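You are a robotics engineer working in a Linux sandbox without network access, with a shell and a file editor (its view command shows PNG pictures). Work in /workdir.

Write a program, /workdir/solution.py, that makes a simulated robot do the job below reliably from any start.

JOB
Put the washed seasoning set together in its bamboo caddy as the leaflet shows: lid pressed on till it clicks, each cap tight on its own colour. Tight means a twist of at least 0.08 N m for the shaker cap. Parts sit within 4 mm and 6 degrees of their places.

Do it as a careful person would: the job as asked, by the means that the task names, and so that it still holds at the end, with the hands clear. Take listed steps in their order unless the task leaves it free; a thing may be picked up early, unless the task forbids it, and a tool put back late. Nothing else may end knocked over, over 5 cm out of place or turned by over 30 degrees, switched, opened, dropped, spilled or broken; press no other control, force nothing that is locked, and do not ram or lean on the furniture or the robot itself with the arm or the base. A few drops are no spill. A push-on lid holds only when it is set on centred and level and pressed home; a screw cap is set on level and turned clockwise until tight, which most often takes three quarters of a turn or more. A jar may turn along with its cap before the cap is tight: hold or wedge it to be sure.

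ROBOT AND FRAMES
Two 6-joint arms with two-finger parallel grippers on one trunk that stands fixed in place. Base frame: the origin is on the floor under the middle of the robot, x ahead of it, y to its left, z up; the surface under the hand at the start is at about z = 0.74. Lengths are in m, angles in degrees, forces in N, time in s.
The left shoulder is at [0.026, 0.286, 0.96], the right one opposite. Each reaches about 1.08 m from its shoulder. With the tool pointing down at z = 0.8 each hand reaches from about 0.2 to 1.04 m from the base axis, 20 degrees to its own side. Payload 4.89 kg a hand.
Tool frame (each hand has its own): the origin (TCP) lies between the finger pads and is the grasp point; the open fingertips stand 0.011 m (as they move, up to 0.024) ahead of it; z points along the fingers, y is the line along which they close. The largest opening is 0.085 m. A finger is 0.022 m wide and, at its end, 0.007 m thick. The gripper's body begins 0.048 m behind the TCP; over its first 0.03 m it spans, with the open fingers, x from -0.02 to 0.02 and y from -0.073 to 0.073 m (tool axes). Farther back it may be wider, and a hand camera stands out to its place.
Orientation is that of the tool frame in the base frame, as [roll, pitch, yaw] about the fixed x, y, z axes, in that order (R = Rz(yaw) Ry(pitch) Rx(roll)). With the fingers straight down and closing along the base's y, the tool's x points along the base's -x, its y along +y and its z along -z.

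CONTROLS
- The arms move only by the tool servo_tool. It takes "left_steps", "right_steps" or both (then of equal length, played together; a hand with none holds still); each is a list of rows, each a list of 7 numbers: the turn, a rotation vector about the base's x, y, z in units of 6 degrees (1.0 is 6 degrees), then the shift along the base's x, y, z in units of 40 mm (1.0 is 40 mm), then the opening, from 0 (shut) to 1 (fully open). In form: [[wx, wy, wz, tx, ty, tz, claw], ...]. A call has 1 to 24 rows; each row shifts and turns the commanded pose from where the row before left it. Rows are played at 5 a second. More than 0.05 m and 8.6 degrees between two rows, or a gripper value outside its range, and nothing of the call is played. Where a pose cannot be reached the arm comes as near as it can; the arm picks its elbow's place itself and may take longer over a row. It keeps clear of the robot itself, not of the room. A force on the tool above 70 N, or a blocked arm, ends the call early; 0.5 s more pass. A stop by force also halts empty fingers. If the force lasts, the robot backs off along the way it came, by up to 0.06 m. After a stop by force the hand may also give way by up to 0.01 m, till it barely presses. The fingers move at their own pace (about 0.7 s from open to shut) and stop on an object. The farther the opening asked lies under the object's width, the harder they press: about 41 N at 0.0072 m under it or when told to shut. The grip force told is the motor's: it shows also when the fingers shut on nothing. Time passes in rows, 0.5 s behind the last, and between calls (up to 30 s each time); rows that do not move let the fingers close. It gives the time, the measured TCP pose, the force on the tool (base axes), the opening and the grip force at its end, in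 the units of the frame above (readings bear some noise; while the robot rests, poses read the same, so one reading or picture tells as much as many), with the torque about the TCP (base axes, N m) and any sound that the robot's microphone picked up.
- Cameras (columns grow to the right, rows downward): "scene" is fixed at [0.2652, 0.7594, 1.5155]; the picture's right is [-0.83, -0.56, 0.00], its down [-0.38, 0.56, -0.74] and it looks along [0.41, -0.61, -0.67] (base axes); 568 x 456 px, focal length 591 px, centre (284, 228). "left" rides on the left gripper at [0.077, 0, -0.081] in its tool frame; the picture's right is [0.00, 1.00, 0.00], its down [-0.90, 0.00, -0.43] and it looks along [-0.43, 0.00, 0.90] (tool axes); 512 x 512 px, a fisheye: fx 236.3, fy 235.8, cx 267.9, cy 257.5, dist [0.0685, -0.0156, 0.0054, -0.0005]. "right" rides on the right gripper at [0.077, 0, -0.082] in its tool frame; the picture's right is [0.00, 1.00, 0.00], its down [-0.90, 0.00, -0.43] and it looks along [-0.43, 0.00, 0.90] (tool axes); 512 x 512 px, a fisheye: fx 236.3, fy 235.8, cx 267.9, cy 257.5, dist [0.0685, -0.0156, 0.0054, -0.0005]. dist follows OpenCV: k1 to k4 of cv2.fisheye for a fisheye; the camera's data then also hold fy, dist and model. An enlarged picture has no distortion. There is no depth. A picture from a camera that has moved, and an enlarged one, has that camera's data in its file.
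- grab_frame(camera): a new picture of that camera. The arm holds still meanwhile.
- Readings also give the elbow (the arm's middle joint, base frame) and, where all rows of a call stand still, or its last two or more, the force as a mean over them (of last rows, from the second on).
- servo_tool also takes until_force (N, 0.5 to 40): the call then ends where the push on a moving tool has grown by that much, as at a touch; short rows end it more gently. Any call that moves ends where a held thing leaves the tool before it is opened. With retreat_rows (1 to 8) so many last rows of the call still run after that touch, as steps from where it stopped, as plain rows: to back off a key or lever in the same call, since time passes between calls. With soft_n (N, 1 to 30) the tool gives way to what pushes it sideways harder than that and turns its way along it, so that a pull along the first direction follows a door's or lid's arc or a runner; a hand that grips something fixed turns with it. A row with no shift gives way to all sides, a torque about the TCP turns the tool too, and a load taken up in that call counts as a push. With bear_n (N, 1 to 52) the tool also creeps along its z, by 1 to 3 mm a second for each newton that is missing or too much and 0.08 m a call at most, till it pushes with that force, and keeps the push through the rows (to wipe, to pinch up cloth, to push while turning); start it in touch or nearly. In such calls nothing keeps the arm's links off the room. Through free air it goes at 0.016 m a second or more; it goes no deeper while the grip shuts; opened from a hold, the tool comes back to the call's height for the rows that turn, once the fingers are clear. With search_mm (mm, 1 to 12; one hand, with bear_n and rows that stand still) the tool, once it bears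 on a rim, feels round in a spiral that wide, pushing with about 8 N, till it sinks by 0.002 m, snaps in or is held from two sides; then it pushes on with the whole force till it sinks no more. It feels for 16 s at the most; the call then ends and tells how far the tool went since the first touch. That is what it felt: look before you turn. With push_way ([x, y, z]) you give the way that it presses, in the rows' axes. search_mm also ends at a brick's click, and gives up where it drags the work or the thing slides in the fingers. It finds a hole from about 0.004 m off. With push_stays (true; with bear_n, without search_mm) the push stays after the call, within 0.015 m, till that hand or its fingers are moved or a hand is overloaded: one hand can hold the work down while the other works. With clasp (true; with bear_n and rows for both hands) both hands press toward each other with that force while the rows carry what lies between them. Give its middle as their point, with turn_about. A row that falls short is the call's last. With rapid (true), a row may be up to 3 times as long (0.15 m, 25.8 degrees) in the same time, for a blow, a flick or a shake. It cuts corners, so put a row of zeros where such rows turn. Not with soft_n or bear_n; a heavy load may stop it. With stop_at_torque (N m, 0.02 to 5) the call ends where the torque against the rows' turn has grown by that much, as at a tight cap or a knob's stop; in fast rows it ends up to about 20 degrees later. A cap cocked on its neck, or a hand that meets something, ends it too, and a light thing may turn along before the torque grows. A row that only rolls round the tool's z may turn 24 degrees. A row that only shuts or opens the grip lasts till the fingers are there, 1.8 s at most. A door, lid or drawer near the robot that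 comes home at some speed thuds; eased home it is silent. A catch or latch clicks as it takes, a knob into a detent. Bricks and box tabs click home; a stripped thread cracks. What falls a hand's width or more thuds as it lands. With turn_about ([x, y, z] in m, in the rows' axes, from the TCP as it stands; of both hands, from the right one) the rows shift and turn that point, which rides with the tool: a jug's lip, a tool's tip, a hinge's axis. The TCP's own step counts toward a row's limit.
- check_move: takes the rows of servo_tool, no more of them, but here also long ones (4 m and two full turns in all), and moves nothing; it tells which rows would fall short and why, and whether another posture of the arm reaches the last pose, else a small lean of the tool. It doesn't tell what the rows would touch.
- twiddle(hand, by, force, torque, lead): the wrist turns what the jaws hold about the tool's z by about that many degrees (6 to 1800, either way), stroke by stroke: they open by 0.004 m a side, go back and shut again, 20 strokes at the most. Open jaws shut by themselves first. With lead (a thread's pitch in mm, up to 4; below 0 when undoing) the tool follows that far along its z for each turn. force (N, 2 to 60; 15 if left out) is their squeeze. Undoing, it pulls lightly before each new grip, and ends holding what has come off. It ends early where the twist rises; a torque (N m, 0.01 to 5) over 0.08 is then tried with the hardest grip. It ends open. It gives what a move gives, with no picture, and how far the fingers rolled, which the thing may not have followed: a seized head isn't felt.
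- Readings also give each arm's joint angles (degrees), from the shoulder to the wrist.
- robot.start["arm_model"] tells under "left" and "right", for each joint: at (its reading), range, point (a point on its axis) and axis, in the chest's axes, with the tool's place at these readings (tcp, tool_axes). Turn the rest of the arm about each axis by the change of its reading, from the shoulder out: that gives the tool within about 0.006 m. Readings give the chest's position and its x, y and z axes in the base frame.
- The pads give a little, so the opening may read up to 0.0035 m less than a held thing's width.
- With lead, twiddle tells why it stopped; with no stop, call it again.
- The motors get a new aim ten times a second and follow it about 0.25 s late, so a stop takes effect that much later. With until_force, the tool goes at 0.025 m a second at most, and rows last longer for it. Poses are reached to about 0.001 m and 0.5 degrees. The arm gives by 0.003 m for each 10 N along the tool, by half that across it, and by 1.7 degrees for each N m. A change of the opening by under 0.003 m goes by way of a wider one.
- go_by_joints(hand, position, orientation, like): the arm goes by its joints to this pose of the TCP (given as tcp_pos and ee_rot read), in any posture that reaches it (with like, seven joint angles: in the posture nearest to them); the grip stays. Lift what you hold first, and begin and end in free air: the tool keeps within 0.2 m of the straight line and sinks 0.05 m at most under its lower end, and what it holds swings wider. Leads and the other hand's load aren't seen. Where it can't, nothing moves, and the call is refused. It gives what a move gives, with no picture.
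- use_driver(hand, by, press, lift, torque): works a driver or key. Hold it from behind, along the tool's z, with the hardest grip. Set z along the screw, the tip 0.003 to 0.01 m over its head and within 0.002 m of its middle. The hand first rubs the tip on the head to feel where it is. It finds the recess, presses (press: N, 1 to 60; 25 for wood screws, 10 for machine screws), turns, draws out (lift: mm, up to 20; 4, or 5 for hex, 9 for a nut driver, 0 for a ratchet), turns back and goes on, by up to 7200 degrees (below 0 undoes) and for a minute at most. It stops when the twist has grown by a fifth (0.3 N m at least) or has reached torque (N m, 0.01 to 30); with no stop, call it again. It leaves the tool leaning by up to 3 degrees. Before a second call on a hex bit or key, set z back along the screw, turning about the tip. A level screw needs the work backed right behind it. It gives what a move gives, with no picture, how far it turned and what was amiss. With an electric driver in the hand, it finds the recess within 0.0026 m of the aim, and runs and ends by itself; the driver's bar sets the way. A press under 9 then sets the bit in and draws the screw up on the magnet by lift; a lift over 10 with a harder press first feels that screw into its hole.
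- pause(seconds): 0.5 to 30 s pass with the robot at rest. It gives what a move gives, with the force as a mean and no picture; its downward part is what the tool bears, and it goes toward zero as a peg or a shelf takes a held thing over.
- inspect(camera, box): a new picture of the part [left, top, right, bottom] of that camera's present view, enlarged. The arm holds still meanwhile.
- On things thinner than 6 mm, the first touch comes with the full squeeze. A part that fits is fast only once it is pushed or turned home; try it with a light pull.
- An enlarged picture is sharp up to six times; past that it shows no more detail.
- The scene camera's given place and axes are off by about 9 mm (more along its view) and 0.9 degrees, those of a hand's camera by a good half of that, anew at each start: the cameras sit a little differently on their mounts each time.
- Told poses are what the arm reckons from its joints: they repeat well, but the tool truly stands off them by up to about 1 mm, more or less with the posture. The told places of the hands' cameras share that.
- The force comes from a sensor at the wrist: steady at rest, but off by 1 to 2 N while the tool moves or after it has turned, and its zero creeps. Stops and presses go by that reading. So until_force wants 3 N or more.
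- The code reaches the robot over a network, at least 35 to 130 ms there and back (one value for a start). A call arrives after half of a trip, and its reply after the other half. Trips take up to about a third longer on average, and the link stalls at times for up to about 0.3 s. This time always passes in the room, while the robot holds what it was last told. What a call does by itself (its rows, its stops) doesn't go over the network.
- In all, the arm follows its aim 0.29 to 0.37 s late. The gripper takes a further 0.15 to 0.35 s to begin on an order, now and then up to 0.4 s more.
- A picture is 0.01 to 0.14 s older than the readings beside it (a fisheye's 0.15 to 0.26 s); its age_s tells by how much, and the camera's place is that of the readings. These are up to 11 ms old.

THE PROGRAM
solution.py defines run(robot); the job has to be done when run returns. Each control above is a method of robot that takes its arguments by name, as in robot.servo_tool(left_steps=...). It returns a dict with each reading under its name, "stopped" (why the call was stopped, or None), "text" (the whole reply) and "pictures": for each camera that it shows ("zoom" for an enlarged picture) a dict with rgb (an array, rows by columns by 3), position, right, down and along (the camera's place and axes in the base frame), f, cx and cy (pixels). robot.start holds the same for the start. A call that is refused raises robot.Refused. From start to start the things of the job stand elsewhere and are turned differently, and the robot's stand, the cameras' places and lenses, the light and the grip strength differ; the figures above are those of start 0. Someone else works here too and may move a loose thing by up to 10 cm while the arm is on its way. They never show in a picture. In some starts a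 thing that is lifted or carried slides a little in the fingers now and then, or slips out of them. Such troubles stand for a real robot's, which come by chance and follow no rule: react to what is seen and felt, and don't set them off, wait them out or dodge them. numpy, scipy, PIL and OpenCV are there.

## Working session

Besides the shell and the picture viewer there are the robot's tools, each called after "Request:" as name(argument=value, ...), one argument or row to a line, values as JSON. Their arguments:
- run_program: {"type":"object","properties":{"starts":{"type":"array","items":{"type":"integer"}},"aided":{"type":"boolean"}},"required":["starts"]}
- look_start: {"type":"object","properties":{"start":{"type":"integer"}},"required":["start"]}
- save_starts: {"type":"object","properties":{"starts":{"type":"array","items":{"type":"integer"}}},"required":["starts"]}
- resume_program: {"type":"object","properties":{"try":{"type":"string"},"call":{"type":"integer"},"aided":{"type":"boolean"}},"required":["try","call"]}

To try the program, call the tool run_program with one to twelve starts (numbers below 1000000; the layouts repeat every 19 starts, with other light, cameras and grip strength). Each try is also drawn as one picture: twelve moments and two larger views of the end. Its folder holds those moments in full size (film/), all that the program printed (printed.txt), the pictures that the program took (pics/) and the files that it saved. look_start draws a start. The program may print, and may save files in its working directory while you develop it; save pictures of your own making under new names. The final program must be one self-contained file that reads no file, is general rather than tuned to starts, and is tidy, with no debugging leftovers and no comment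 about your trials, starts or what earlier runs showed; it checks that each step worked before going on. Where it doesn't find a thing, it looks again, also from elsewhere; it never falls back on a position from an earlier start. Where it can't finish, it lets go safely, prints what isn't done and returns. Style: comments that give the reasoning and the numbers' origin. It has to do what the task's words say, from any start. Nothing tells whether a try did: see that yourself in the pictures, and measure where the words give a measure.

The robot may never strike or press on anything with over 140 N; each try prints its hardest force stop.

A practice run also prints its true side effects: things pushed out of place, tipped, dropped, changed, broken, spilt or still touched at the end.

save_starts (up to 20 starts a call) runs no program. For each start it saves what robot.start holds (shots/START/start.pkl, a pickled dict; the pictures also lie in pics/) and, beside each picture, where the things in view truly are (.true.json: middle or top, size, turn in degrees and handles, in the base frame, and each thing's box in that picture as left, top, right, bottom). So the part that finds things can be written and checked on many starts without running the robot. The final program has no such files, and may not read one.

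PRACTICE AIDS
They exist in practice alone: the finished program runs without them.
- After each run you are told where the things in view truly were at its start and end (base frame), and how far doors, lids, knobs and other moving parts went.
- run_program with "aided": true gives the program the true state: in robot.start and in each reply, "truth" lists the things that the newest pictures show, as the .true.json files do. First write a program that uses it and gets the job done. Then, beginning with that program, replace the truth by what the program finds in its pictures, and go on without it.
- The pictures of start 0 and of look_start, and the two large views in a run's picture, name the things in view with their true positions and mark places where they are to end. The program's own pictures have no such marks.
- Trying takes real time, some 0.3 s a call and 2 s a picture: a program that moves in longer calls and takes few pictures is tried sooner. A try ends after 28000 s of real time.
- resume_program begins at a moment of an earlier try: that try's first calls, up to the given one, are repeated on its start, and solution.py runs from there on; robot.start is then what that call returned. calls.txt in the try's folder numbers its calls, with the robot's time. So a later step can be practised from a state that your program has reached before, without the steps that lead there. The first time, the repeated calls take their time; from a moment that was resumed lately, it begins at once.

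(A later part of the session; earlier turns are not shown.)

```bash
cd /workdir && ls -la . src tools exp runs && cat build.sh && wc -l src/*.py
```

```text
.:
total 104
drwxr-xr-x 10 agent agent  4096 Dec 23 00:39 .
drwxr-xr-x 22 root  root   4096 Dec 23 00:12 ..
-rwxr-xr-x  1 agent agent   245 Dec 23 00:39 build.sh
drwxr-xr-x  2 agent agent  4096 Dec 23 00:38 exp
drwxr-xr-x  2 agent agent  4096 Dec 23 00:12 pics
drwxr-xr-x  9 agent agent  4096 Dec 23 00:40 runs
drwxr-xr-x 21 agent agent  4096 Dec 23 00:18 shots
-rw-r--r--  1 agent agent 54302 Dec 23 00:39 solution.py
drwxr-xr-x  2 agent agent  4096 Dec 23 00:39 src
drwxr-xr-x  3 agent agent  4096 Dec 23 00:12 start0
drwxr-xr-x  2 agent agent  4096 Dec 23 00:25 tools
drwxr-xr-x  3 agent agent  4096 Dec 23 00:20 v

exp:
total 48
drwxr-xr-x  2 agent agent 4096 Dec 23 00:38 .
drwxr-xr-x 10 agent agent 4096 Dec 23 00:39 ..
-rw-r--r--  1 agent agent 3678 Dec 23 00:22 base.py
-rw-r--r--  1 agent agent  957 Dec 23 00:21 e1.py
-rw-r--r--  1 agent agent 1728 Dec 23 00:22 e2.py
-rw-r--r--  1 agent agent 2857 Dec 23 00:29 e3.py
-rw-r--r--  1 agent agent  740 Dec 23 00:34 e4.py
-rw-r--r--  1 agent agent 2827 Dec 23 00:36 geo.pkl
-rw-r--r--  1 agent agent 7016 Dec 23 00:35 geo.py
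-rw-r--r--  1 agent agent 2167 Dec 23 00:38 plantest.py
-rw-r--r--  1 agent agent 1023 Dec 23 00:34 side.py

runs:
total 36
drwxr-xr-x  9 agent agent 4096 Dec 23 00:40 .
drwxr-xr-x 10 agent agent 4096 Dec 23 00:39 ..
drwxr-xr-x  3 agent agent 4096 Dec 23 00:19 002_start1
drwxr-xr-x  4 agent agent 4096 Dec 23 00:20 003_start0
drwxr-xr-x  4 agent agent 4096 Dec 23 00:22 004_start0
drwxr-xr-x  4 agent agent 4096 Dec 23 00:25 005_start0
drwxr-xr-x  4 agent agent 4096 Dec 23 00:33 006_start0
drwxr-xr-x  4 agent agent 4096 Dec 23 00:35 007_start0
drwxr-xr-x  4 agent agent 4096 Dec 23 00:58 008_start0

src:
total 80
drwxr-xr-x  2 agent agent  4096 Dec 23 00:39 .
drwxr-xr-x 10 agent agent  4096 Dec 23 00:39 ..
-rw-r--r--  1 agent agent  2098 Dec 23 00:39 a_head.py
-rw-r--r--  1 agent agent  4843 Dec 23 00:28 b_shape.py
-rw-r--r--  1 agent agent 11206 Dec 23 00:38 c_parts.py
-rw-r--r--  1 agent agent  8277 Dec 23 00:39 d_view.py
-rw-r--r--  1 agent agent  2685 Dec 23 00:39 e_find.py
-rw-r--r--  1 agent agent  7188 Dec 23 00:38 f_arm.py
-rw-r--r--  1 agent agent  6179 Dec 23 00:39 g_plan.py
-rw-r--r--  1 agent agent  7619 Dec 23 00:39 h_job.py
-rw-r--r--  1 agent agent  4207 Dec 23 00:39 z_dev.py

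tools:
total 16
drwxr-xr-x  2 agent agent 4096 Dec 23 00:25 .
drwxr-xr-x 10 agent agent 4096 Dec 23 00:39 ..
-rw-r--r--  1 agent agent  971 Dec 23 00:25 lm.py
-rw-r--r--  1 agent agent  634 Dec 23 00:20 mont.py
#!/bin/bash
# ./build.sh [dev]  -> solution.py
cd /workdir; cat src/[a-h]_*.py > solution.py; [ "$1" = dev ] && cat src/z_dev.py >> solution.py; [ -n "$2" ] && cat $2 >> solution.py; python3 -c "import ast;ast.parse(open('solution.py').read())"
   86 src/a_head.py
   92 src/b_shape.py
  234 src/c_parts.py
  156 src/d_view.py
   45 src/e_find.py
  145 src/f_arm.py
  137 src/g_plan.py
  164 src/h_job.py
   94 src/z_dev.py
 1153 total
```

```bash
cd /workdir && cat src/a_head.py src/b_shape.py src/c_parts.py
```

```text
"""Assembles the seasoning set in its bamboo caddy."""

import functools
import itertools
from dataclasses import dataclass

import cv2
import numpy as np
from scipy.linalg import block_diag
from scipy.spatial.transform import Rotation

MM = 0.001
UP = np.array([0.0, 0.0, 1.0])
HANDS = ("left", "right")


# ---------------------------------------------------------------- poses (4 x 4 matrices)

def shift(x=0.0, y=0.0, z=0.0):
    pose = np.eye(4)
    pose[:3, 3] = x, y, z
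    return pose


def turn(axis, degrees):
    i, j = {"x": (1, 2), "y": (2, 0), "z": (0, 1)}[axis]
    cos, sin = np.cos(np.radians(degrees)), np.sin(np.radians(degrees))
    pose = np.eye(4)
    pose[i, i], pose[i, j], pose[j, i], pose[j, j] = cos, -sin, sin, cos
    return pose


def upright(x, y, z, yaw):
    return shift(x, y, z) @ turn("z", yaw)


def inverse(pose):
    back = np.eye(4)
    back[:3, :3] = pose[:3, :3].T
    back[:3, 3] = -pose[:3, 3] @ pose[:3, :3]
    return back


def carry(pose, points):
    """Points given in a frame, as seen from that frame's parent."""
    return np.asarray(points) @ pose[:3, :3].T + pose[:3, 3]


def nudged(pose, change):
    """The pose shifted by change[:3] and turned on the spot by the rotation vector change[3:]."""
    new = pose.copy()
    new[:3, :3] = cv2.Rodrigues(np.array(change[3:], float))[0] @ pose[:3, :3]
    new[:3, 3] += change[:3]
    return new


def change_between(old, new):
    spin = Rotation.from_matrix(new[:3, :3] @ old[:3, :3].T).as_rotvec()
    return np.r_[new[:3, 3] - old[:3, 3], spin]


def yaw_of(pose):
    return np.degrees(np.arctan2(pose[1, 0] - pose[0, 1], pose[0, 0] + pose[1, 1]))


def tilt_of(pose):
    return np.degrees(np.arccos(np.clip(pose[2, 2], -1, 1)))


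def wrapped(degrees, period=360.0):
    return (degrees + period / 2) % period - period / 2


def length(vectors):
    return np.linalg.norm(vectors, axis=-1)


def unit(vectors):
    return vectors / (length(vectors)[..., None] + 1e-15)


def apart(one, other):
    """Horizontal distance between two poses."""
    return length(one[:2, 3] - other[:2, 3])


# ---------------------------------------------------------------- shapes

def oblong(width, depth, corner, z, x=0.0, y=0.0):
    """A ring of points, anticlockwise, round a rectangle with rounded corners."""
    points = []
    for quarter, (sx, sy) in enumerate([(1, 1), (-1, 1), (-1, -1), (1, -1)]):
        for angle in np.radians(90 * quarter + np.linspace(0, 90, 5 if corner else 1)):
            points.append([x + sx * (width / 2 - corner) + corner * np.cos(angle),
                           y + sy * (depth / 2 - corner) + corner * np.sin(angle), z])
    return np.array(points)


def square(width, corner, z, x=0.0, y=0.0):
    return oblong(width, width, corner, z, x, y)


def circle(width, z, x=0.0, y=0.0, corners=36):
    angles = np.linspace(0, 2 * np.pi, corners, endpoint=False)
    return np.c_[x + width / 2 * np.cos(angles), y + width / 2 * np.sin(angles), np.full(corners, z)]


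def closed(*rings):
    """A skin over these rings, with both ends shut."""
    first, last = (np.tile(ring.mean(axis=0), (len(ring), 1)) for ring in (rings[0], rings[-1]))
    return [first, *rings, last]


def tube(*rings):
    """A skin over these rings that runs back into itself."""
    return [*rings, *rings[:2]]


class Shape:
    """A thing's surface, given in mm: it tells which of its edges an eye sees and what it hides.

    A skin is a list of rings, from the bottom up the outside and down the inside. Clear skins
    hide nothing. A mark is a printed outline, anticlockwise as seen from outside.
    """

    def __init__(self, solid=(), clear=(), marks=(), spacing=2.0):
        edges, triangles = [], []
        for rings, opaque in [(r, True) for r in solid] + [(r, False) for r in clear]:
            here = np.array(rings) * MM
            ahead = np.roll(here, -1, axis=1)
            faces = unit(np.cross(ahead[1:] - here[:-1], here[1:] - ahead[:-1]))
            edges.append((here[1:-1], ahead[1:-1], faces[:-1], faces[1:], opaque))
            edges.append((here[:-1], here[1:], np.roll(faces, 1, axis=1), faces, opaque))
            if opaque:
                triangles.append(np.stack([here[:-1], ahead[:-1], ahead[1:]], 2).reshape(-1, 3, 3))
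                triangles.append(np.stack([here[:-1], ahead[1:], here[1:]], 2).reshape(-1, 3, 3))
        for outline in marks:
            here = np.array(outline) * MM
            face = np.tile(unit(np.cross(here[1] - here[0], here[2] - here[1])), (len(here), 1))
            edges.append((here, np.roll(here, -1, axis=0), face, face, None))

        samples = []
        for *columns, opaque in edges:
            for start, end, one, other in zip(*(c.reshape(-1, 3) for c in columns)):
                fold = one @ other
                if length(end - start) < 0.05 * MM or (fold > 0.9999 and opaque is not None):
                    continue
                # A fold of over 60 degrees shows by its shading; a chamfer only as an outline.
                shows = opaque is None or (opaque and fold < 0.5)
                count = max(1, round(length(end - start) / (spacing * MM)))
                for share in (np.arange(count) + 0.5) / count:
                    samples.append([*(start + share * (end - start)), *unit(end - start), *one, *other, shows])
        samples = np.array(samples)
        self.points, self.tangents = samples[:, 0:3], samples[:, 3:6]
        self.faces, self.shows = samples[:, 6:12].reshape(-1, 2, 3), samples[:, 12] > 0
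        triangles = np.concatenate(triangles) if triangles else np.zeros((0, 3, 3))
        area = length(np.cross(triangles[:, 1] - triangles[:, 0], triangles[:, 2] - triangles[:, 0]))
        self.triangles = triangles[area > 1e-9]

    def hides(self, eye, points):
        """Which points lie behind the solid skins, for an eye; all in the shape's frame."""
        rays = np.float32(points - eye)
        a, b, c = (self.triangles - eye).transpose(1, 0, 2)
        volume = np.sum(np.cross(a, b) * c, axis=1)
        a, b, c, volume = (v[volume < -1e-13] for v in (a, b, c, volume))
        # Each ray as a sum of the rays to a triangle's corners: it passes through the triangle
        # if all three shares are positive, and ends behind it if they add up to more than one.
        shares = [rays @ np.float32(np.cross(p, q).T / volume) for p, q in ((b, c), (c, a), (a, b))]
        beyond = np.float32(1 + 0.4 * MM / length(rays))[:, None]
        return np.any((shares[0] > 0) & (shares[1] > 0) & (shares[2] > 0) & (sum(shares) > beyond), axis=1)

    def edges_seen(self, eye):
        """Indices of the edge points that show to an eye, which is given in the shape's frame."""
        facing = np.einsum("nfk,nk->nf", self.faces, eye - self.points) > 0
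        seen = np.flatnonzero((facing[:, 0] != facing[:, 1]) | (self.shows & facing[:, 0]))
        return seen[~self.hides(eye, self.points[seen])]


# ---------------------------------------------------------------- the set and the hand
# Sizes are in mm, measured on the parts. Each part's frame lies in the middle of its foot, z up.

TABLE = 0.74
TUB_POCKET = -36.45      # along the caddy's x, which points from the tub to the shakers
SHAKER_POCKETS = 85.45
POCKET_FLOOR = 8.0
# The leaflet's view from above has the tub on the left, green in front and red at the back.
POCKET_OF = {"green": -64.0, "yellow": 0.0, "red": 64.0}


def caddy_shape():
    width, depth, top, split = 238.8, 195.8, 23.8, 50.0
    skins = [[oblong(width - 1, depth - 1, 0, 0), oblong(width, depth, 0, 0),
              oblong(width, depth, 0, top), oblong(width - 1, depth - 1, 0, top)]]
    # The top is cut into one field for each pocket.
    fields = [(oblong(width / 2 + split, depth, 0, top, (split - width / 2) / 2), 143.0, TUB_POCKET, 0.0)]
    for y in POCKET_OF.values():
        border = oblong(width / 2 - split, depth / 3, 0, top, (split + width / 2) / 2, np.sign(y) * depth / 3)
        fields.append((border, 44.3, SHAKER_POCKETS, y))
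    for border, size, x, y in fields:
        skins.append([border, square(size, 0, top, x, y), square(size, 0, POCKET_FLOOR, x, y),
                      square(0, 0, POCKET_FLOOR, x, y)])
    return Shape(skins, spacing=4)


def tub_shape():
    boss = closed(square(21.2, 1.5, 4.4), square(21.2, 1.5, 9), square(19.2, 0.5, 10))
    wall = tube(square(138.3, 15, 0), square(140, 15.7, 3), square(140, 15.7, 72),
                square(136, 13.7, 72), square(136, 13.7, 0))
    floor = closed(square(134.5, 13.5, 0), square(134.5, 13.5, 3.2))
    return Shape([boss], [wall, floor], spacing=3)


def well_shape():
    return Shape([tube(square(29.5, 4.2, 0), square(29.5, 4.2, 46), square(25.2, 1.5, 46),
                       square(23.6, 0.7, 45.2), square(23.6, 0.7, 0))], spacing=1.5)


def cup_shape():
    def ring(inset, z):
        """The notch for the well is at -x, -y, the round corner opposite."""
        half, notch = 32.55 - inset, inset - 17.45
        corner = square(2 * half, 12.7 - inset, z)[:5]
        return np.r_[corner, [[-half, half, z], [-half, notch, z], [notch, notch, z],
                              [notch, -half, z], [half, -half, z]]]

    bar = closed(oblong(62, 2.8, 0, 28), oblong(62, 2.8, 0, 49.8))
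    return Shape([closed(ring(1, 0), ring(0, 3), ring(0, 49.8), ring(2.3, 49.8), ring(2.3, 2)), bar])


def dipper_shape():
    bowl = closed(circle(20, 0), circle(20, 14), circle(14, 14), circle(14, 2))
    handle = closed(oblong(3.2, 9.7, 0, 10, 6.45), oblong(3.2, 9.7, 0, 59.8, 6.45))
    return Shape([bowl, handle], spacing=1.2)


def frame_shape():
    return Shape([tube(square(133, 12.5, 0), square(134, 13, 6), square(144.4, 18, 6), square(144.4, 18, 9),
                       square(142.4, 17, 10), square(124.5, 8.2, 10), square(124.5, 8.2, 0))], spacing=3)


def lid_shape():
    knob = closed(circle(28, 10.5), circle(28, 31), circle(24, 33))
    plate = closed(square(140.1, 15.7, 7), square(140.1, 15.7, 10))
    skirt = tube(square(120.5, 8.5, 0), square(123, 8.7, 2.5), square(123, 8.7, 7.2),
                 square(117.2, 6, 7.2), square(117.2, 6, 0))
    return Shape([knob], [plate, skirt], spacing=4)


def shaker_shape():
    neck = closed(circle(29.9, 67.7), circle(29.9, 79.4), circle(26.9, 80.9))
    glass = closed(square(39.5, 5, 0), square(42, 5.5, 3), square(42, 5.5, 62.4), square(33, 5.5, 67.7))
    marks = [circle(2.6, 81.05, x, y, corners=8) for x, y, _ in circle(14.1, 0, corners=6)]
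    # A label with a white band on each of the four sides.
    for side, (low, high) in itertools.product((0, 90, 180, 270), ((21.2, 53.2), (30.7, 43.7))):
        corners = [[21.15, -15.1, low], [21.15, 15.1, low], [21.15, 15.1, high], [21.15, -15.1, high]]
        marks.append(carry(turn("z", side), corners))
    return Shape([neck], [glass], marks)


def cap_shape():
    return Shape([closed(circle(37.3, 0, corners=60), circle(37.1, 15.9, corners=60),
                         circle(35.1, 16.9, corners=60))])


PAD_HALF_WIDTH = 11.0
FULLY_OPEN = 85.0
DOWN = turn("y", 180)


def fingertip(opening):
    """How far the tips stand ahead of the TCP (mm): each finger swings on a 57.5 mm link."""
    return np.sqrt(57.5 ** 2 - (opening / 2 - 5.5) ** 2) - 33.2


def hand_skins(opening):
    """The gripper at this opening (mm), as slabs along the tool's x."""
    def slab(outline, front, back, side=1):
        outline = cv2.convexHull(np.float32(outline) * np.float32([side, 1]))[:, 0]
        return closed(*(np.c_[np.full(len(outline), x), outline] for x in (back, front)))

    def link(*joints):
        return np.concatenate([circle(14.5, 0, y, z, corners=8)[:, :2] for y, z in joints])

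    y, z = opening / 2, fingertip(opening)
    swing = np.radians(40 - 6.8) - np.arcsin((y - 5.5) / 57.5)
    crank = 30.6 + 31.7 * np.cos(swing), -83.5 + 31.7 * np.sin(swing)
    knuckle, heel = (y + 7.7, z - 44.5), (y + 25.7, z - 51)
    finger = [([(y, z), (y + 7.5, z), (y + 7.5, z - 38), (y, z - 38)], PAD_HALF_WIDTH + 0.3),
              ([(y + 7, z - 3), (y + 12, z - 4), (y + 15, z - 15), (y + 15, z - 45), (y + 7, z - 45)], 7.5),
              (link(knuckle, heel), 14), (link(knuckle, (13.2, -77.5)), 19), (link(heel, crank), 19)]
    skins = [slab(outline, half, -half, side) for outline, half in finger for side in (1, -1)]
    return skins + [slab([(-20, -62), (20, -62), (42, -80), (42, -100), (-42, -100), (-42, -80)], 24, -24)]


@functools.lru_cache(maxsize=None)
def hand_shape(opening):
    return Shape(hand_skins(opening), spacing=5)


@functools.lru_cache(maxsize=None)
def hand_points(opening):
    """Points all over the gripper, its camera and the wrist, for clearance checks."""
    camera = [square(36, 8, z, 82) for z in (-76, -94, -112)]
    cable_box = [square(30, 5, z, -42) for z in (-85, -125)]
    wrist = [circle(84, z, corners=16) for z in range(-100, -301, -25)]
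    return np.r_[hand_shape(opening).points, np.concatenate(camera + cable_box + wrist) * MM]


@dataclass(frozen=True)
class Grip:
    """A way to pinch an upright part from above (mm and degrees, in the part's frame)."""
    width: float
    low: float              # the fingers reach down to here ...
    top: float              # ... on faces that end here
    gap: float              # room at each pad while the fingers are open
    every: int              # the grip repeats round the part at this angle
    x: float = 0.0          # the spot between the pads
    y: float = 0.0
    yaw: float = 0.0        # at 0 the fingers close along the part's y
    most_lean: int = 45     # about the closing line, which keeps the pads flat on the faces
    cost: float = 0.0       # how much less it is liked, in degrees of lean
    seats: bool = True      # False: it only serves to bring the part nearer


@dataclass(frozen=True, eq=False)
class Kind:
    """What parts of one sort have in common."""
    shape: Shape
    blocks: tuple           # room taken: (width, depth, corner radius, height, wall or None) in mm
    period: int             # it looks the same after this turn; 0 if it is round
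    grips: tuple = ()

    @property
    def height(self):
        return max(block[3] for block in self.blocks) * MM

    @property
    def hull(self):
        return np.concatenate([oblong(w, d, r, z) for w, d, r, h, _ in self.blocks for z in (0, h)]) * MM

    @property
    def radius(self):
        return length(self.hull[:, :2]).max()


CADDY = Kind(caddy_shape(), ((239, 196, 0, 24, None),), 360)
TUB = Kind(tub_shape(), ((140, 140, 16, 72, 2),), 90,
           (Grip(2, 44, 72, 7, 90, y=69, most_lean=30),))
WELL = Kind(well_shape(), ((29.5, 29.5, 4, 46, None),), 90,
            (Grip(29.5, 29, 46, 5, 90),))
CUP = Kind(cup_shape(), ((65, 65, 0, 50, None),), 360,
           (Grip(3, 34, 50, 4, 360, most_lean=35),
            Grip(2.3, 33, 50, 4, 90, y=31.4, cost=5, seats=False)))
DIPPER = Kind(dipper_shape(), ((20, 20, 10, 60, None),), 360,
              (Grip(3.2, 46, 60, 5, 360, x=6.45, yaw=90),))
FRAME = Kind(frame_shape(), ((144.4, 144.4, 18, 10, 10),), 90,
             (Grip(10, 1.5, 10, 4, 90, y=67.2, most_lean=20),))
LID = Kind(lid_shape(), ((140, 140, 16, 10, None), (28, 28, 14, 33, None)), 90,
           (Grip(28, 13, 31, 7, 15, most_lean=35),))
SHAKER = Kind(shaker_shape(), ((42, 42, 5, 66, None), (30, 30, 15, 81, None)), 90,
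              (Grip(42, 45, 62, 4.5, 90), Grip(30, 68.5, 80, 5, 15, most_lean=30, cost=12)))
CAP = Kind(cap_shape(), ((37, 37, 18.5, 17, None),), 0,
           (Grip(37, 2.5, 16, 5, 15, most_lean=40),))


@dataclass(eq=False)
class Thing:
    name: str
    kind: Kind
    colour: str
    base: "Thing" = None        # what it sits in or on in the finished set
    seats: tuple = ()           # its right poses in that thing's frame
    depth: float = 0.0          # how far above its seat it can first touch anything (m)
    pose: np.ndarray = None     # where it was last seen; None while that isn't known
    seated: bool = False

    def distance(self, points):
        """From each point to the room that the thing takes; negative inside it."""
        local = carry(inverse(self.pose), points) / MM
        nearest = np.inf
        for width, depth, corner, height, wall in self.kind.blocks:
            beyond = np.abs(local[..., :2]) - [width / 2 - corner, depth / 2 - corner]
            aside = length(np.maximum(beyond, 0)) + np.minimum(beyond.max(axis=-1), 0) - corner
            if wall:
                aside = np.abs(aside + wall / 2) - wall / 2
            above = np.abs(local[..., 2] - height / 2) - height / 2
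            outside = np.hypot(np.maximum(aside, 0), np.maximum(above, 0))
            nearest = np.minimum(nearest, outside + np.minimum(np.maximum(aside, above), 0))
        return nearest * MM


def leaflet_steps(caddy):
    """The parts in the leaflet's order, with their seats."""
    def quarters(x, y, z):
        return tuple(upright(x * MM, y * MM, z * MM, yaw) for yaw in (0, 90, 180, 270))

    tub = Thing("tub", TUB, "clear", caddy, quarters(TUB_POCKET, 0, POCKET_FLOOR), 16 * MM)
    well = Thing("dipper well", WELL, "orange", tub, quarters(0, 0, 3), 7 * MM)
    # 33.6 mm shares out the 6 mm that two cups leave in the tub between its walls and the middle.
    corners = tuple(seat @ shift(33.6 * MM, 33.6 * MM) for seat in quarters(0, 0, 3))
    cups = [Thing("corner cup", CUP, "white", tub, corners, 69 * MM) for _ in corners]
    # The well is an open tube, so the dipper stands on the tub's boss.
    dipper = Thing("dipper", DIPPER, "lime", well, quarters(0, 0, 7), 43 * MM)
    frame = Thing("seal frame", FRAME, "orange", tub, quarters(0, 0, 66), 6 * MM)
    lid = Thing("lid", LID, "orange", frame, quarters(0, 0, 3), 7 * MM)
    shakers = [Thing(f"{colour} shaker", SHAKER, colour, caddy, quarters(SHAKER_POCKETS, y, POCKET_FLOOR), 16 * MM)
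               for colour, y in POCKET_OF.items()]
    on_neck = tuple(upright(0, 0, 70 * MM, yaw) for yaw in range(0, 360, 15))
    caps = [Thing(f"{shaker.colour} cap", CAP, shaker.colour, shaker, on_neck, 11 * MM) for shaker in shakers]
    return [tub, well, *cups, dipper, frame, lid, *shakers, *caps]
```

```bash
cd /workdir && cat src/d_view.py src/e_find.py src/f_arm.py
```

```text
# ---------------------------------------------------------------- pictures and edge fitting

class View:
    """One picture with its camera. `tool` is the hand's pose, `mount` the camera's on the hand."""

    def __init__(self, picture, tool, mount, opening=None):
        self.lens, self.tool, self.mount, self.opening = picture, tool, mount, opening
        self.rgb = np.float32(picture["rgb"])
        # Brightness and two colour differences. Shadows only change the first, so colour counts more.
        self.tones = self.rgb @ np.float32([[0.33, 1.0, 0.5], [0.34, -1.0, 0.5], [0.33, 0.0, -1.0]])

    @property
    def pose(self):
        return self.tool @ self.mount

    @property
    def eye(self):
        return self.pose[:3, 3]

    def pixels(self, points, mount=None):
        """Where points of the base frame show in the picture."""
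        local = carry(inverse(self.pose if mount is None else self.tool @ mount), points)
        lens, across, depth = self.lens, local[..., :2], local[..., 2:]
        if "dist" in lens:
            radius = length(across)[..., None] + 1e-12
            angle = np.minimum(np.arctan2(radius, depth), 1.6)
            across = across / radius * angle * np.polyval([*lens["dist"][::-1], 1.0], angle ** 2)
        else:
            across = across / np.maximum(depth, 1e-3)
        return across * [lens["f"], lens.get("fy", lens["f"])] + [lens["cx"], lens["cy"]]

    def holds(self, pixels, border=3):
        """Which pixels lie in the picture; a fisheye's corners are black beyond 1.15 f."""
        inside = np.all((pixels > border) & (pixels < np.array(self.rgb.shape[1::-1]) - 1 - border), axis=-1)
        if "dist" in self.lens:
            inside &= length(pixels - [self.lens["cx"], self.lens["cy"]]) < 1.15 * self.lens["f"]
        return inside

    def scale_at(self, point):
        """Pixels for each metre at that point."""
        return self.lens["f"] / length(point - self.eye)


def sample(image, pixels):
    """Bilinear look-up at an array of (column, row) pairs of any shape."""
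    flat = np.float32(pixels).reshape(-1, 2)
    rows = -(-len(flat) // 1024)
    padded = np.resize(flat, (max(rows, 1), 1024, 2))
    found = cv2.remap(image, padded, None, cv2.INTER_LINEAR, borderMode=cv2.BORDER_REPLICATE)
    return found.reshape(padded.size // 2, -1)[:len(flat)].reshape(pixels.shape[:-1] + image.shape[2:])


class Outline:
    """The edge points of a shape that a view should show, given the things that may cover them."""

    def __init__(self, view, shape, pose, covers=()):
        seen = shape.edges_seen(carry(inverse(pose), view.eye))
        points = carry(pose, shape.points[seen])
        pixels = view.pixels(points)
        along = view.pixels(points + 0.1 * MM * shape.tangents[seen] @ pose[:3, :3].T) - pixels
        self.scale = view.scale_at(points.mean(axis=0))
        keep = view.holds(pixels) & (length(along) > 0.02 * MM * self.scale)
        if view.opening is not None:
            covers = [*covers, (hand_shape(view.opening), view.tool)]
        for cover, place in covers:
            back = inverse(place)
            keep[keep] = ~cover.hides(carry(back, view.eye), carry(back, points[keep]))
        self.view, self.points, self.pixels = view, shape.points[seen[keep]], pixels[keep]
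        self.normals = unit(along[keep])[:, ::-1] * [1, -1]
        self.share_seen = keep.mean()

    def find_edges(self, reach):
        """Notes the four sharpest steps in the picture across each point, within reach (m)."""
        steps = np.arange(-int(reach * self.scale) - 4, int(reach * self.scale) + 5)
        line = self.pixels[:, None] + steps[None, :, None] * self.normals[:, None]
        aside = self.normals[:, None, ::-1] * [-1.5, 1.5]
        left, middle, right = (sample(self.view.tones, line + side * aside) for side in (-1, 0, 1))
        profile = (left + middle + right) / 3
        across = length(profile[:, 3:-1] - profile[:, 1:-3] + 0.5 * (profile[:, 4:] - profile[:, :-4])) / 4
        lengthwise = length((right - left)[:, 1:-3] + (right - left)[:, 2:-2] + (right - left)[:, 3:-1]) / 9
        before, peak, after = across[:, :-2], across[:, 1:-1], across[:, 2:]
        # An edge that runs the wrong way, or a step as weak as the grain, doesn't count.
        valid = (peak > before) & (peak >= after) & (peak > 1.0) & (lengthwise[:, 1:-1] < 0.5 * peak + 0.5)
        valid &= self.view.holds(line[:, 3:-3], border=2)
        place = steps[3:-3] + 0.5 * (before - after) / np.minimum(before - 2 * peak + after, -1e-6)
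        best = np.argsort(-peak * valid, axis=1)[:, :4]
        strength = np.take_along_axis(peak * valid, best, 1)
        self.offsets = np.take_along_axis(np.where(valid, place, 0), best, 1)
        # Sharpening leaves weak echoes beside a strong edge: they are weighed against it.
        self.weights = strength ** 2 / (strength ** 2 + 2.0 ** 2 + (0.3 * strength[:, :1]) ** 2)

    def moved(self, pose, mount=None):
        """How far (px) each point has moved across its edge at another pose."""
        return np.sum((self.view.pixels(carry(pose, self.points), mount) - self.pixels) * self.normals, axis=1)

    def pull(self, moved, blur):
        """How far (px) the steps within about `blur` px draw each point, and how surely."""
        gaps = self.offsets - moved[:, None]
        odds = self.weights * np.exp(-0.5 * (gaps / blur) ** 2)
        total = odds.sum(axis=1)
        return (odds * gaps).sum(axis=1) / (total + 1e-12), total / (total + 0.1)


def slack(aside, up, tilt, yaw):
    """How far a standing thing's pose may be off, in mm and degrees."""
    return np.diag([aside * MM, aside * MM, up * MM, *np.radians([tilt, tilt, yaw])])


FIXED = slack(0.001, 0.001, 0.001, 0.001)


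def fit_together(shapes, poses, slacks, sightings, reach, covers=(), mount_slack=None):
    """Moves shapes until their edges lie on those in the pictures.

    sightings pairs a shape's index with a view of it. A slack's six columns are the changes
    by which a pose may well be off. With mount_slack the views' common mount is fitted too.
    Returns the poses and, for each sighting, the share of its edge points that were found
    and their number.
    """
    first, poses = list(poses), list(poses)
    first_mount = mount = sightings[0][1].mount
    stiffness = block_diag(*(np.linalg.inv(s @ s.T) for s in [*slacks, FIXED if mount_slack is None else mount_slack]))
    for span in (reach, max(reach / 3, MM), 0.7 * MM):
        outlines = [(i, Outline(view, shapes[i], poses[i], covers)) for i, view in sightings]
        slopes = []
        for i, outline in outlines:
            outline.find_edges(span)
            slope = np.zeros((len(outline.points), len(stiffness)))
            for k, step in enumerate(1e-5 * np.eye(6)):
                slope[:, 6 * i + k] = outline.moved(nudged(poses[i], step)) / 1e-5
                if mount_slack is not None:
                    slope[:, k - 6] = outline.moved(poses[i], nudged(mount, step)) / 1e-5
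            slopes.append(slope)
        # From a wide, soft pull to a narrow one, so that the whole outline picks among near edges.
        for blur in span * np.geomspace(0.6, 0.15, 8):
            strayed = np.concatenate([*map(change_between, first, poses), change_between(first_mount, mount)])
            matrix, vector = stiffness.copy(), -stiffness @ strayed
            for (i, outline), slope in zip(outlines, slopes):
                spread = max(blur * outline.scale, 0.8)
                gaps, sure = outline.pull(outline.moved(poses[i]), spread)
                weighted = slope.T * sure / (2 * spread) ** 2
                matrix += weighted @ slope
                vector += weighted @ gaps
            step = np.linalg.solve(matrix, vector).reshape(-1, 6)
            poses = [nudged(pose, change) for pose, change in zip(poses, step)]
            if mount_slack is not None:
                mount = nudged(mount, step[-1])
                for _, view in sightings:
                    view.mount = mount
    matches = []
    for i, outline in outlines:
        _, sure = outline.pull(outline.moved(poses[i]), max(0.2 * MM * outline.scale, 0.7))
        matches.append((np.mean(sure > 0.5) if len(sure) else 0.0, len(sure)))
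    return poses, matches


# ---------------------------------------------------------------- finding things

STANDING = slack(5, 0.15, 0.1, 10)


def fit(view, shape, pose, give, reach=3 * MM, covers=()):
    """The pose that fits one picture best, and the share of the edges that were found there."""
    (pose,), ((share, count),) = fit_together([shape], [pose], [give], [(0, view)], reach, covers)
    return pose, share if count >= 25 else 0.0


def edge_directions(view, blur):
    """For each pixel the cosine and sine of twice the edge's angle, fading out where there is none."""
    smooth = cv2.GaussianBlur(view.tones, None, max(0.7, 0.5 * blur))
    gx, gy = (cv2.Sobel(smooth, cv2.CV_32F, dx, 1 - dx, scale=1 / 8) for dx in (1, 0))
    xx, yy, xy = (cv2.GaussianBlur(np.sum(a * b, axis=2), None, 0.7 * blur) for a, b in ((gx, gx), (gy, gy), (gx, gy)))
    return np.dstack([xx - yy, 2 * xy]) / (xx + yy + 3.0 / max(blur, 1) ** 2)[..., None]


def search(view, kind, pose, radius, swing=180, covers=(), tries=3):
    """Slides and turns a shape over the table round a pose; returns the best fit and its share of edges."""
    step = 1.5 * MM
    middle = carry(pose, [0, 0, kind.height / 2])
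    directions = np.float32(edge_directions(view, 0.8 * step * view.scale_at(middle)))
    ticks = step * np.arange(-round(radius / step), round(radius / step) + 1)
    moves = np.array([move for move in itertools.product(ticks, ticks) if length(move) <= radius + step / 2])
    swing = min(swing, kind.period / 2 if abs(pose[2, 2]) > 0.9 else 180)
    arm = length((carry(pose, kind.hull) - middle)[:, :2]).max()
    found = []
    for yaw in np.linspace(-swing, swing, 1 + 2 * int(np.ceil(np.radians(swing) * arm / (2 * step)))):
        turned = shift(*middle) @ turn("z", yaw) @ shift(*-middle) @ pose
        outline = Outline(view, kind.shape, turned, covers)
        if len(outline.points) < 25:
            continue
        some = np.linspace(0, len(outline.points) - 1, min(150, len(outline.points))).astype(int)
        points, pixels, (nx, ny) = carry(turned, outline.points[some]), outline.pixels[some], outline.normals[some].T
        drift = np.array([(view.pixels(points + MM * axis) - pixels) / MM for axis in np.eye(3)[:2]])
        there = sample(directions, pixels + np.tensordot(moves, drift, 1))
        scores = (there[..., 0] @ (nx * nx - ny * ny) + there[..., 1] @ (2 * nx * ny)) / len(some)
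        found.append((scores.max(), shift(*moves[np.argmax(scores)]) @ turned))
    found.sort(key=lambda item: -item[0])
    fits = [fit(view, kind.shape, guess, STANDING, 2 * step, covers) for _, guess in found[:tries]]
    return max(fits, key=lambda item: item[1], default=(pose, 0.0))


# ---------------------------------------------------------------- the arms

class Trouble(Exception):
    """A step did not go as it should."""


class Arm:
    """One arm with its gripper and camera. Openings are in mm."""

    def __init__(self, robot, side, readings):
        self.robot, self.side, self.readings = robot, side, readings
        self.sign = 1 if side == "left" else -1
        self.aim = self.pose                      # the commanded pose, from which rows count
        self.claw = min(self.opening, FULLY_OPEN)
        self.told_mount = self.mount = inverse(self.pose) @ camera_pose(robot.start["pictures"][side])

        model = robot.start["arm_model"][side]
        joints = np.array(model["point"]) + readings["chest position"]
        hinge = np.array(model["axis"][1])
        self.base = joints[0]
        self.sidestep = (joints[6] - joints[0]) @ hinge
        self.wrist_link = (joints[6] - joints[5]) @ model["axis"][5] * self.sign
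        self.tool_length = abs((model["tcp"] - np.array(model["point"][5])) @ model["axis"][6])
        # Upper arm and forearm, less 6 mm, which keeps the elbow bent by 14 degrees or more.
        self.span = sum(length(np.cross(joints[k + 1] - joints[k], hinge)) for k in (2, 3)) - 6 * MM

    @property
    def pose(self):
        pose = shift(*self.readings[f"{self.side}_tcp_pos"])
        pose[:3, :3] = Rotation.from_euler("xyz", self.readings[f"{self.side}_ee_rot"], degrees=True).as_matrix()
        return pose

    @property
    def opening(self):
        return self.readings[f"{self.side}_opening"] / MM

    @property
    def force(self):
        return np.array(self.readings[f"{self.side}_ft_force"])

    def posture(self, poses):
        """For tool poses: the reach to spare (m), the last joint's angle and the arm's heading (degrees)."""
        wrist = poses[..., :3, 3] - self.tool_length * poses[..., :3, 2] - self.base
        heading = np.arctan2(wrist[..., 1], wrist[..., 0]) - np.arcsin(self.sidestep / length(wrist[..., :2]))
        hinge = np.stack([-np.sin(heading), np.cos(heading), 0 * heading], axis=-1)
        link = unit(np.cross(poses[..., :3, 2], hinge))
        spare = self.span - length(wrist - self.wrist_link * link - self.sidestep * hinge)
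        roll = np.arctan2(-np.sum(poses[..., :3, 1] * link, axis=-1), -np.sum(poses[..., :3, 0] * link, axis=-1))
        return spare, np.degrees(roll), np.degrees(heading)

    def reaches(self, poses, spare=0.0):
        """The last joint ends at 175 degrees; 10 are kept for corrections."""
        left, roll, _ = self.posture(poses)
        return (left >= spare) & (np.abs(roll) <= 165)

    def line(self, start, goal, step=0.04, ease=True):
        """Poses for the rows of a straight move. The hand rolls the way that its last joint allows."""
        ends = []
        for pose in (start, goal):
            lean = np.cross(-UP, pose[:3, 2])
            lean = unit(lean) * np.arctan2(length(lean), -pose[2, 2])
            _, roll, heading = self.posture(pose)
            yaw = yaw_of(nudged(pose, np.r_[0, 0, 0, -lean]) @ DOWN)
            ends.append(np.r_[pose[:3, 3], lean, np.radians(roll + heading + wrapped(yaw - roll - heading))])
        way = ends[1] - ends[0]
        rows = max(length(way[:3]) / step, (length(way[3:6]) + abs(way[6])) / np.radians(7.5), 1)
        pace = np.ones(int(np.ceil(rows)))
        if ease and rows > 1:
            pace = np.convolve(pace, [1, 1, 1])
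        between = ends[0] + np.outer(np.cumsum(pace) / pace.sum(), way)
        return [nudged(turn("z", np.degrees(state[6])) @ DOWN, state[:6]) for state in between]

    def drawn_in(self, pose):
        """The pose, moved toward the shoulder as far as is needed to reach it."""
        for _ in range(3):
            inward = unit((self.base - pose[:3, 3]) * [1, 1, 0])
            pose = shift(*inward * max(0.0, -self.posture(pose)[0])) @ pose
        return pose

    def call(self, control, **arguments):
        reply = getattr(self.robot, control)(**arguments)
        self.readings.update(reply)
        return reply

    def play(self, poses, may_stop=False, **options):
        """Moves through the poses, one row each, and returns the last reply."""
        for first in range(0, len(poses), 24):
            part = poses[first:first + 24]
            changes = map(change_between, [self.aim, *part], part)
            rows = [np.r_[np.degrees(c[3:]) / 6, c[:3] / 0.04, self.claw / FULLY_OPEN].tolist() for c in changes]
            reply = self.call("servo_tool", **{f"{self.side}_steps": rows}, **options)
            short = "out of reach" in reply["text"]
            self.aim = self.pose if reply["stopped"] or short else part[-1]
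            if short or (reply["stopped"] and not may_stop):
                raise Trouble(reply["stopped"] or f"the {self.side} hand could not reach its aim")
            if reply["stopped"]:
                break
        return reply

    def move(self, goal, step=0.04):
        return self.play(self.line(self.aim, goal, step))

    def rise(self, height, step=0.015):
        return self.move(self.drawn_in(shift(z=height) @ self.aim), step)

    def feel(self, goal, force=4.0, step=0.004):
        """Moves slowly until it meets something; tells whether it did."""
        poses = self.line(self.aim, goal, step, ease=False)
        return bool(self.play(poses, may_stop=True, until_force=force)["stopped"])

    def settle(self):
        """Waits in free air: pictures are up to 0.26 s older than the pose that comes with them."""
        self.call("pause", seconds=0.5)
        off = change_between(self.aim, self.pose)
        # More than the arm's own 1 mm and 0.5 degrees: a stop or a push has changed the command.
        if length(off[:3]) > 1.0 * MM or length(off[3:]) > np.radians(0.6):
            self.aim = self.pose

    def set_claw(self, opening):
        self.claw = float(np.clip(opening, 0, FULLY_OPEN))
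        return self.play([self.aim] * 2)

    def look(self, points=None):
        """A picture from the hand's camera: enlarged round these points, or the whole of it."""
        if points is None:
            picture = self.robot.grab_frame(camera=self.side)["pictures"][self.side]
        else:
            whole = View(self.robot.start["pictures"][self.side], self.pose, self.mount)
            pixels = whole.pixels(points)
            low, high, size = pixels.min(axis=0), pixels.max(axis=0), whole.rgb.shape[0]
            # No finer than the sharp six times, and not so wide that the edges are stretched.
            half = np.clip((high - low).max() / 2 + 6, size / 12, size / 3)
            middle = np.clip((low + high) / 2, half, size - half)
            box = [int(round(value)) for value in (*(middle - half), *(middle + half))]
            picture = self.robot.inspect(camera=self.side, box=box)["pictures"]["zoom"]
        return View(picture, camera_pose(picture) @ inverse(self.told_mount), self.mount, round(self.opening))


def camera_pose(picture):
    pose = shift(*picture["position"])
    axes = np.c_[picture["right"], picture["down"], picture["along"]]
    pose[:3, :3] = Rotation.from_matrix(axes).as_matrix()
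    return pose
```

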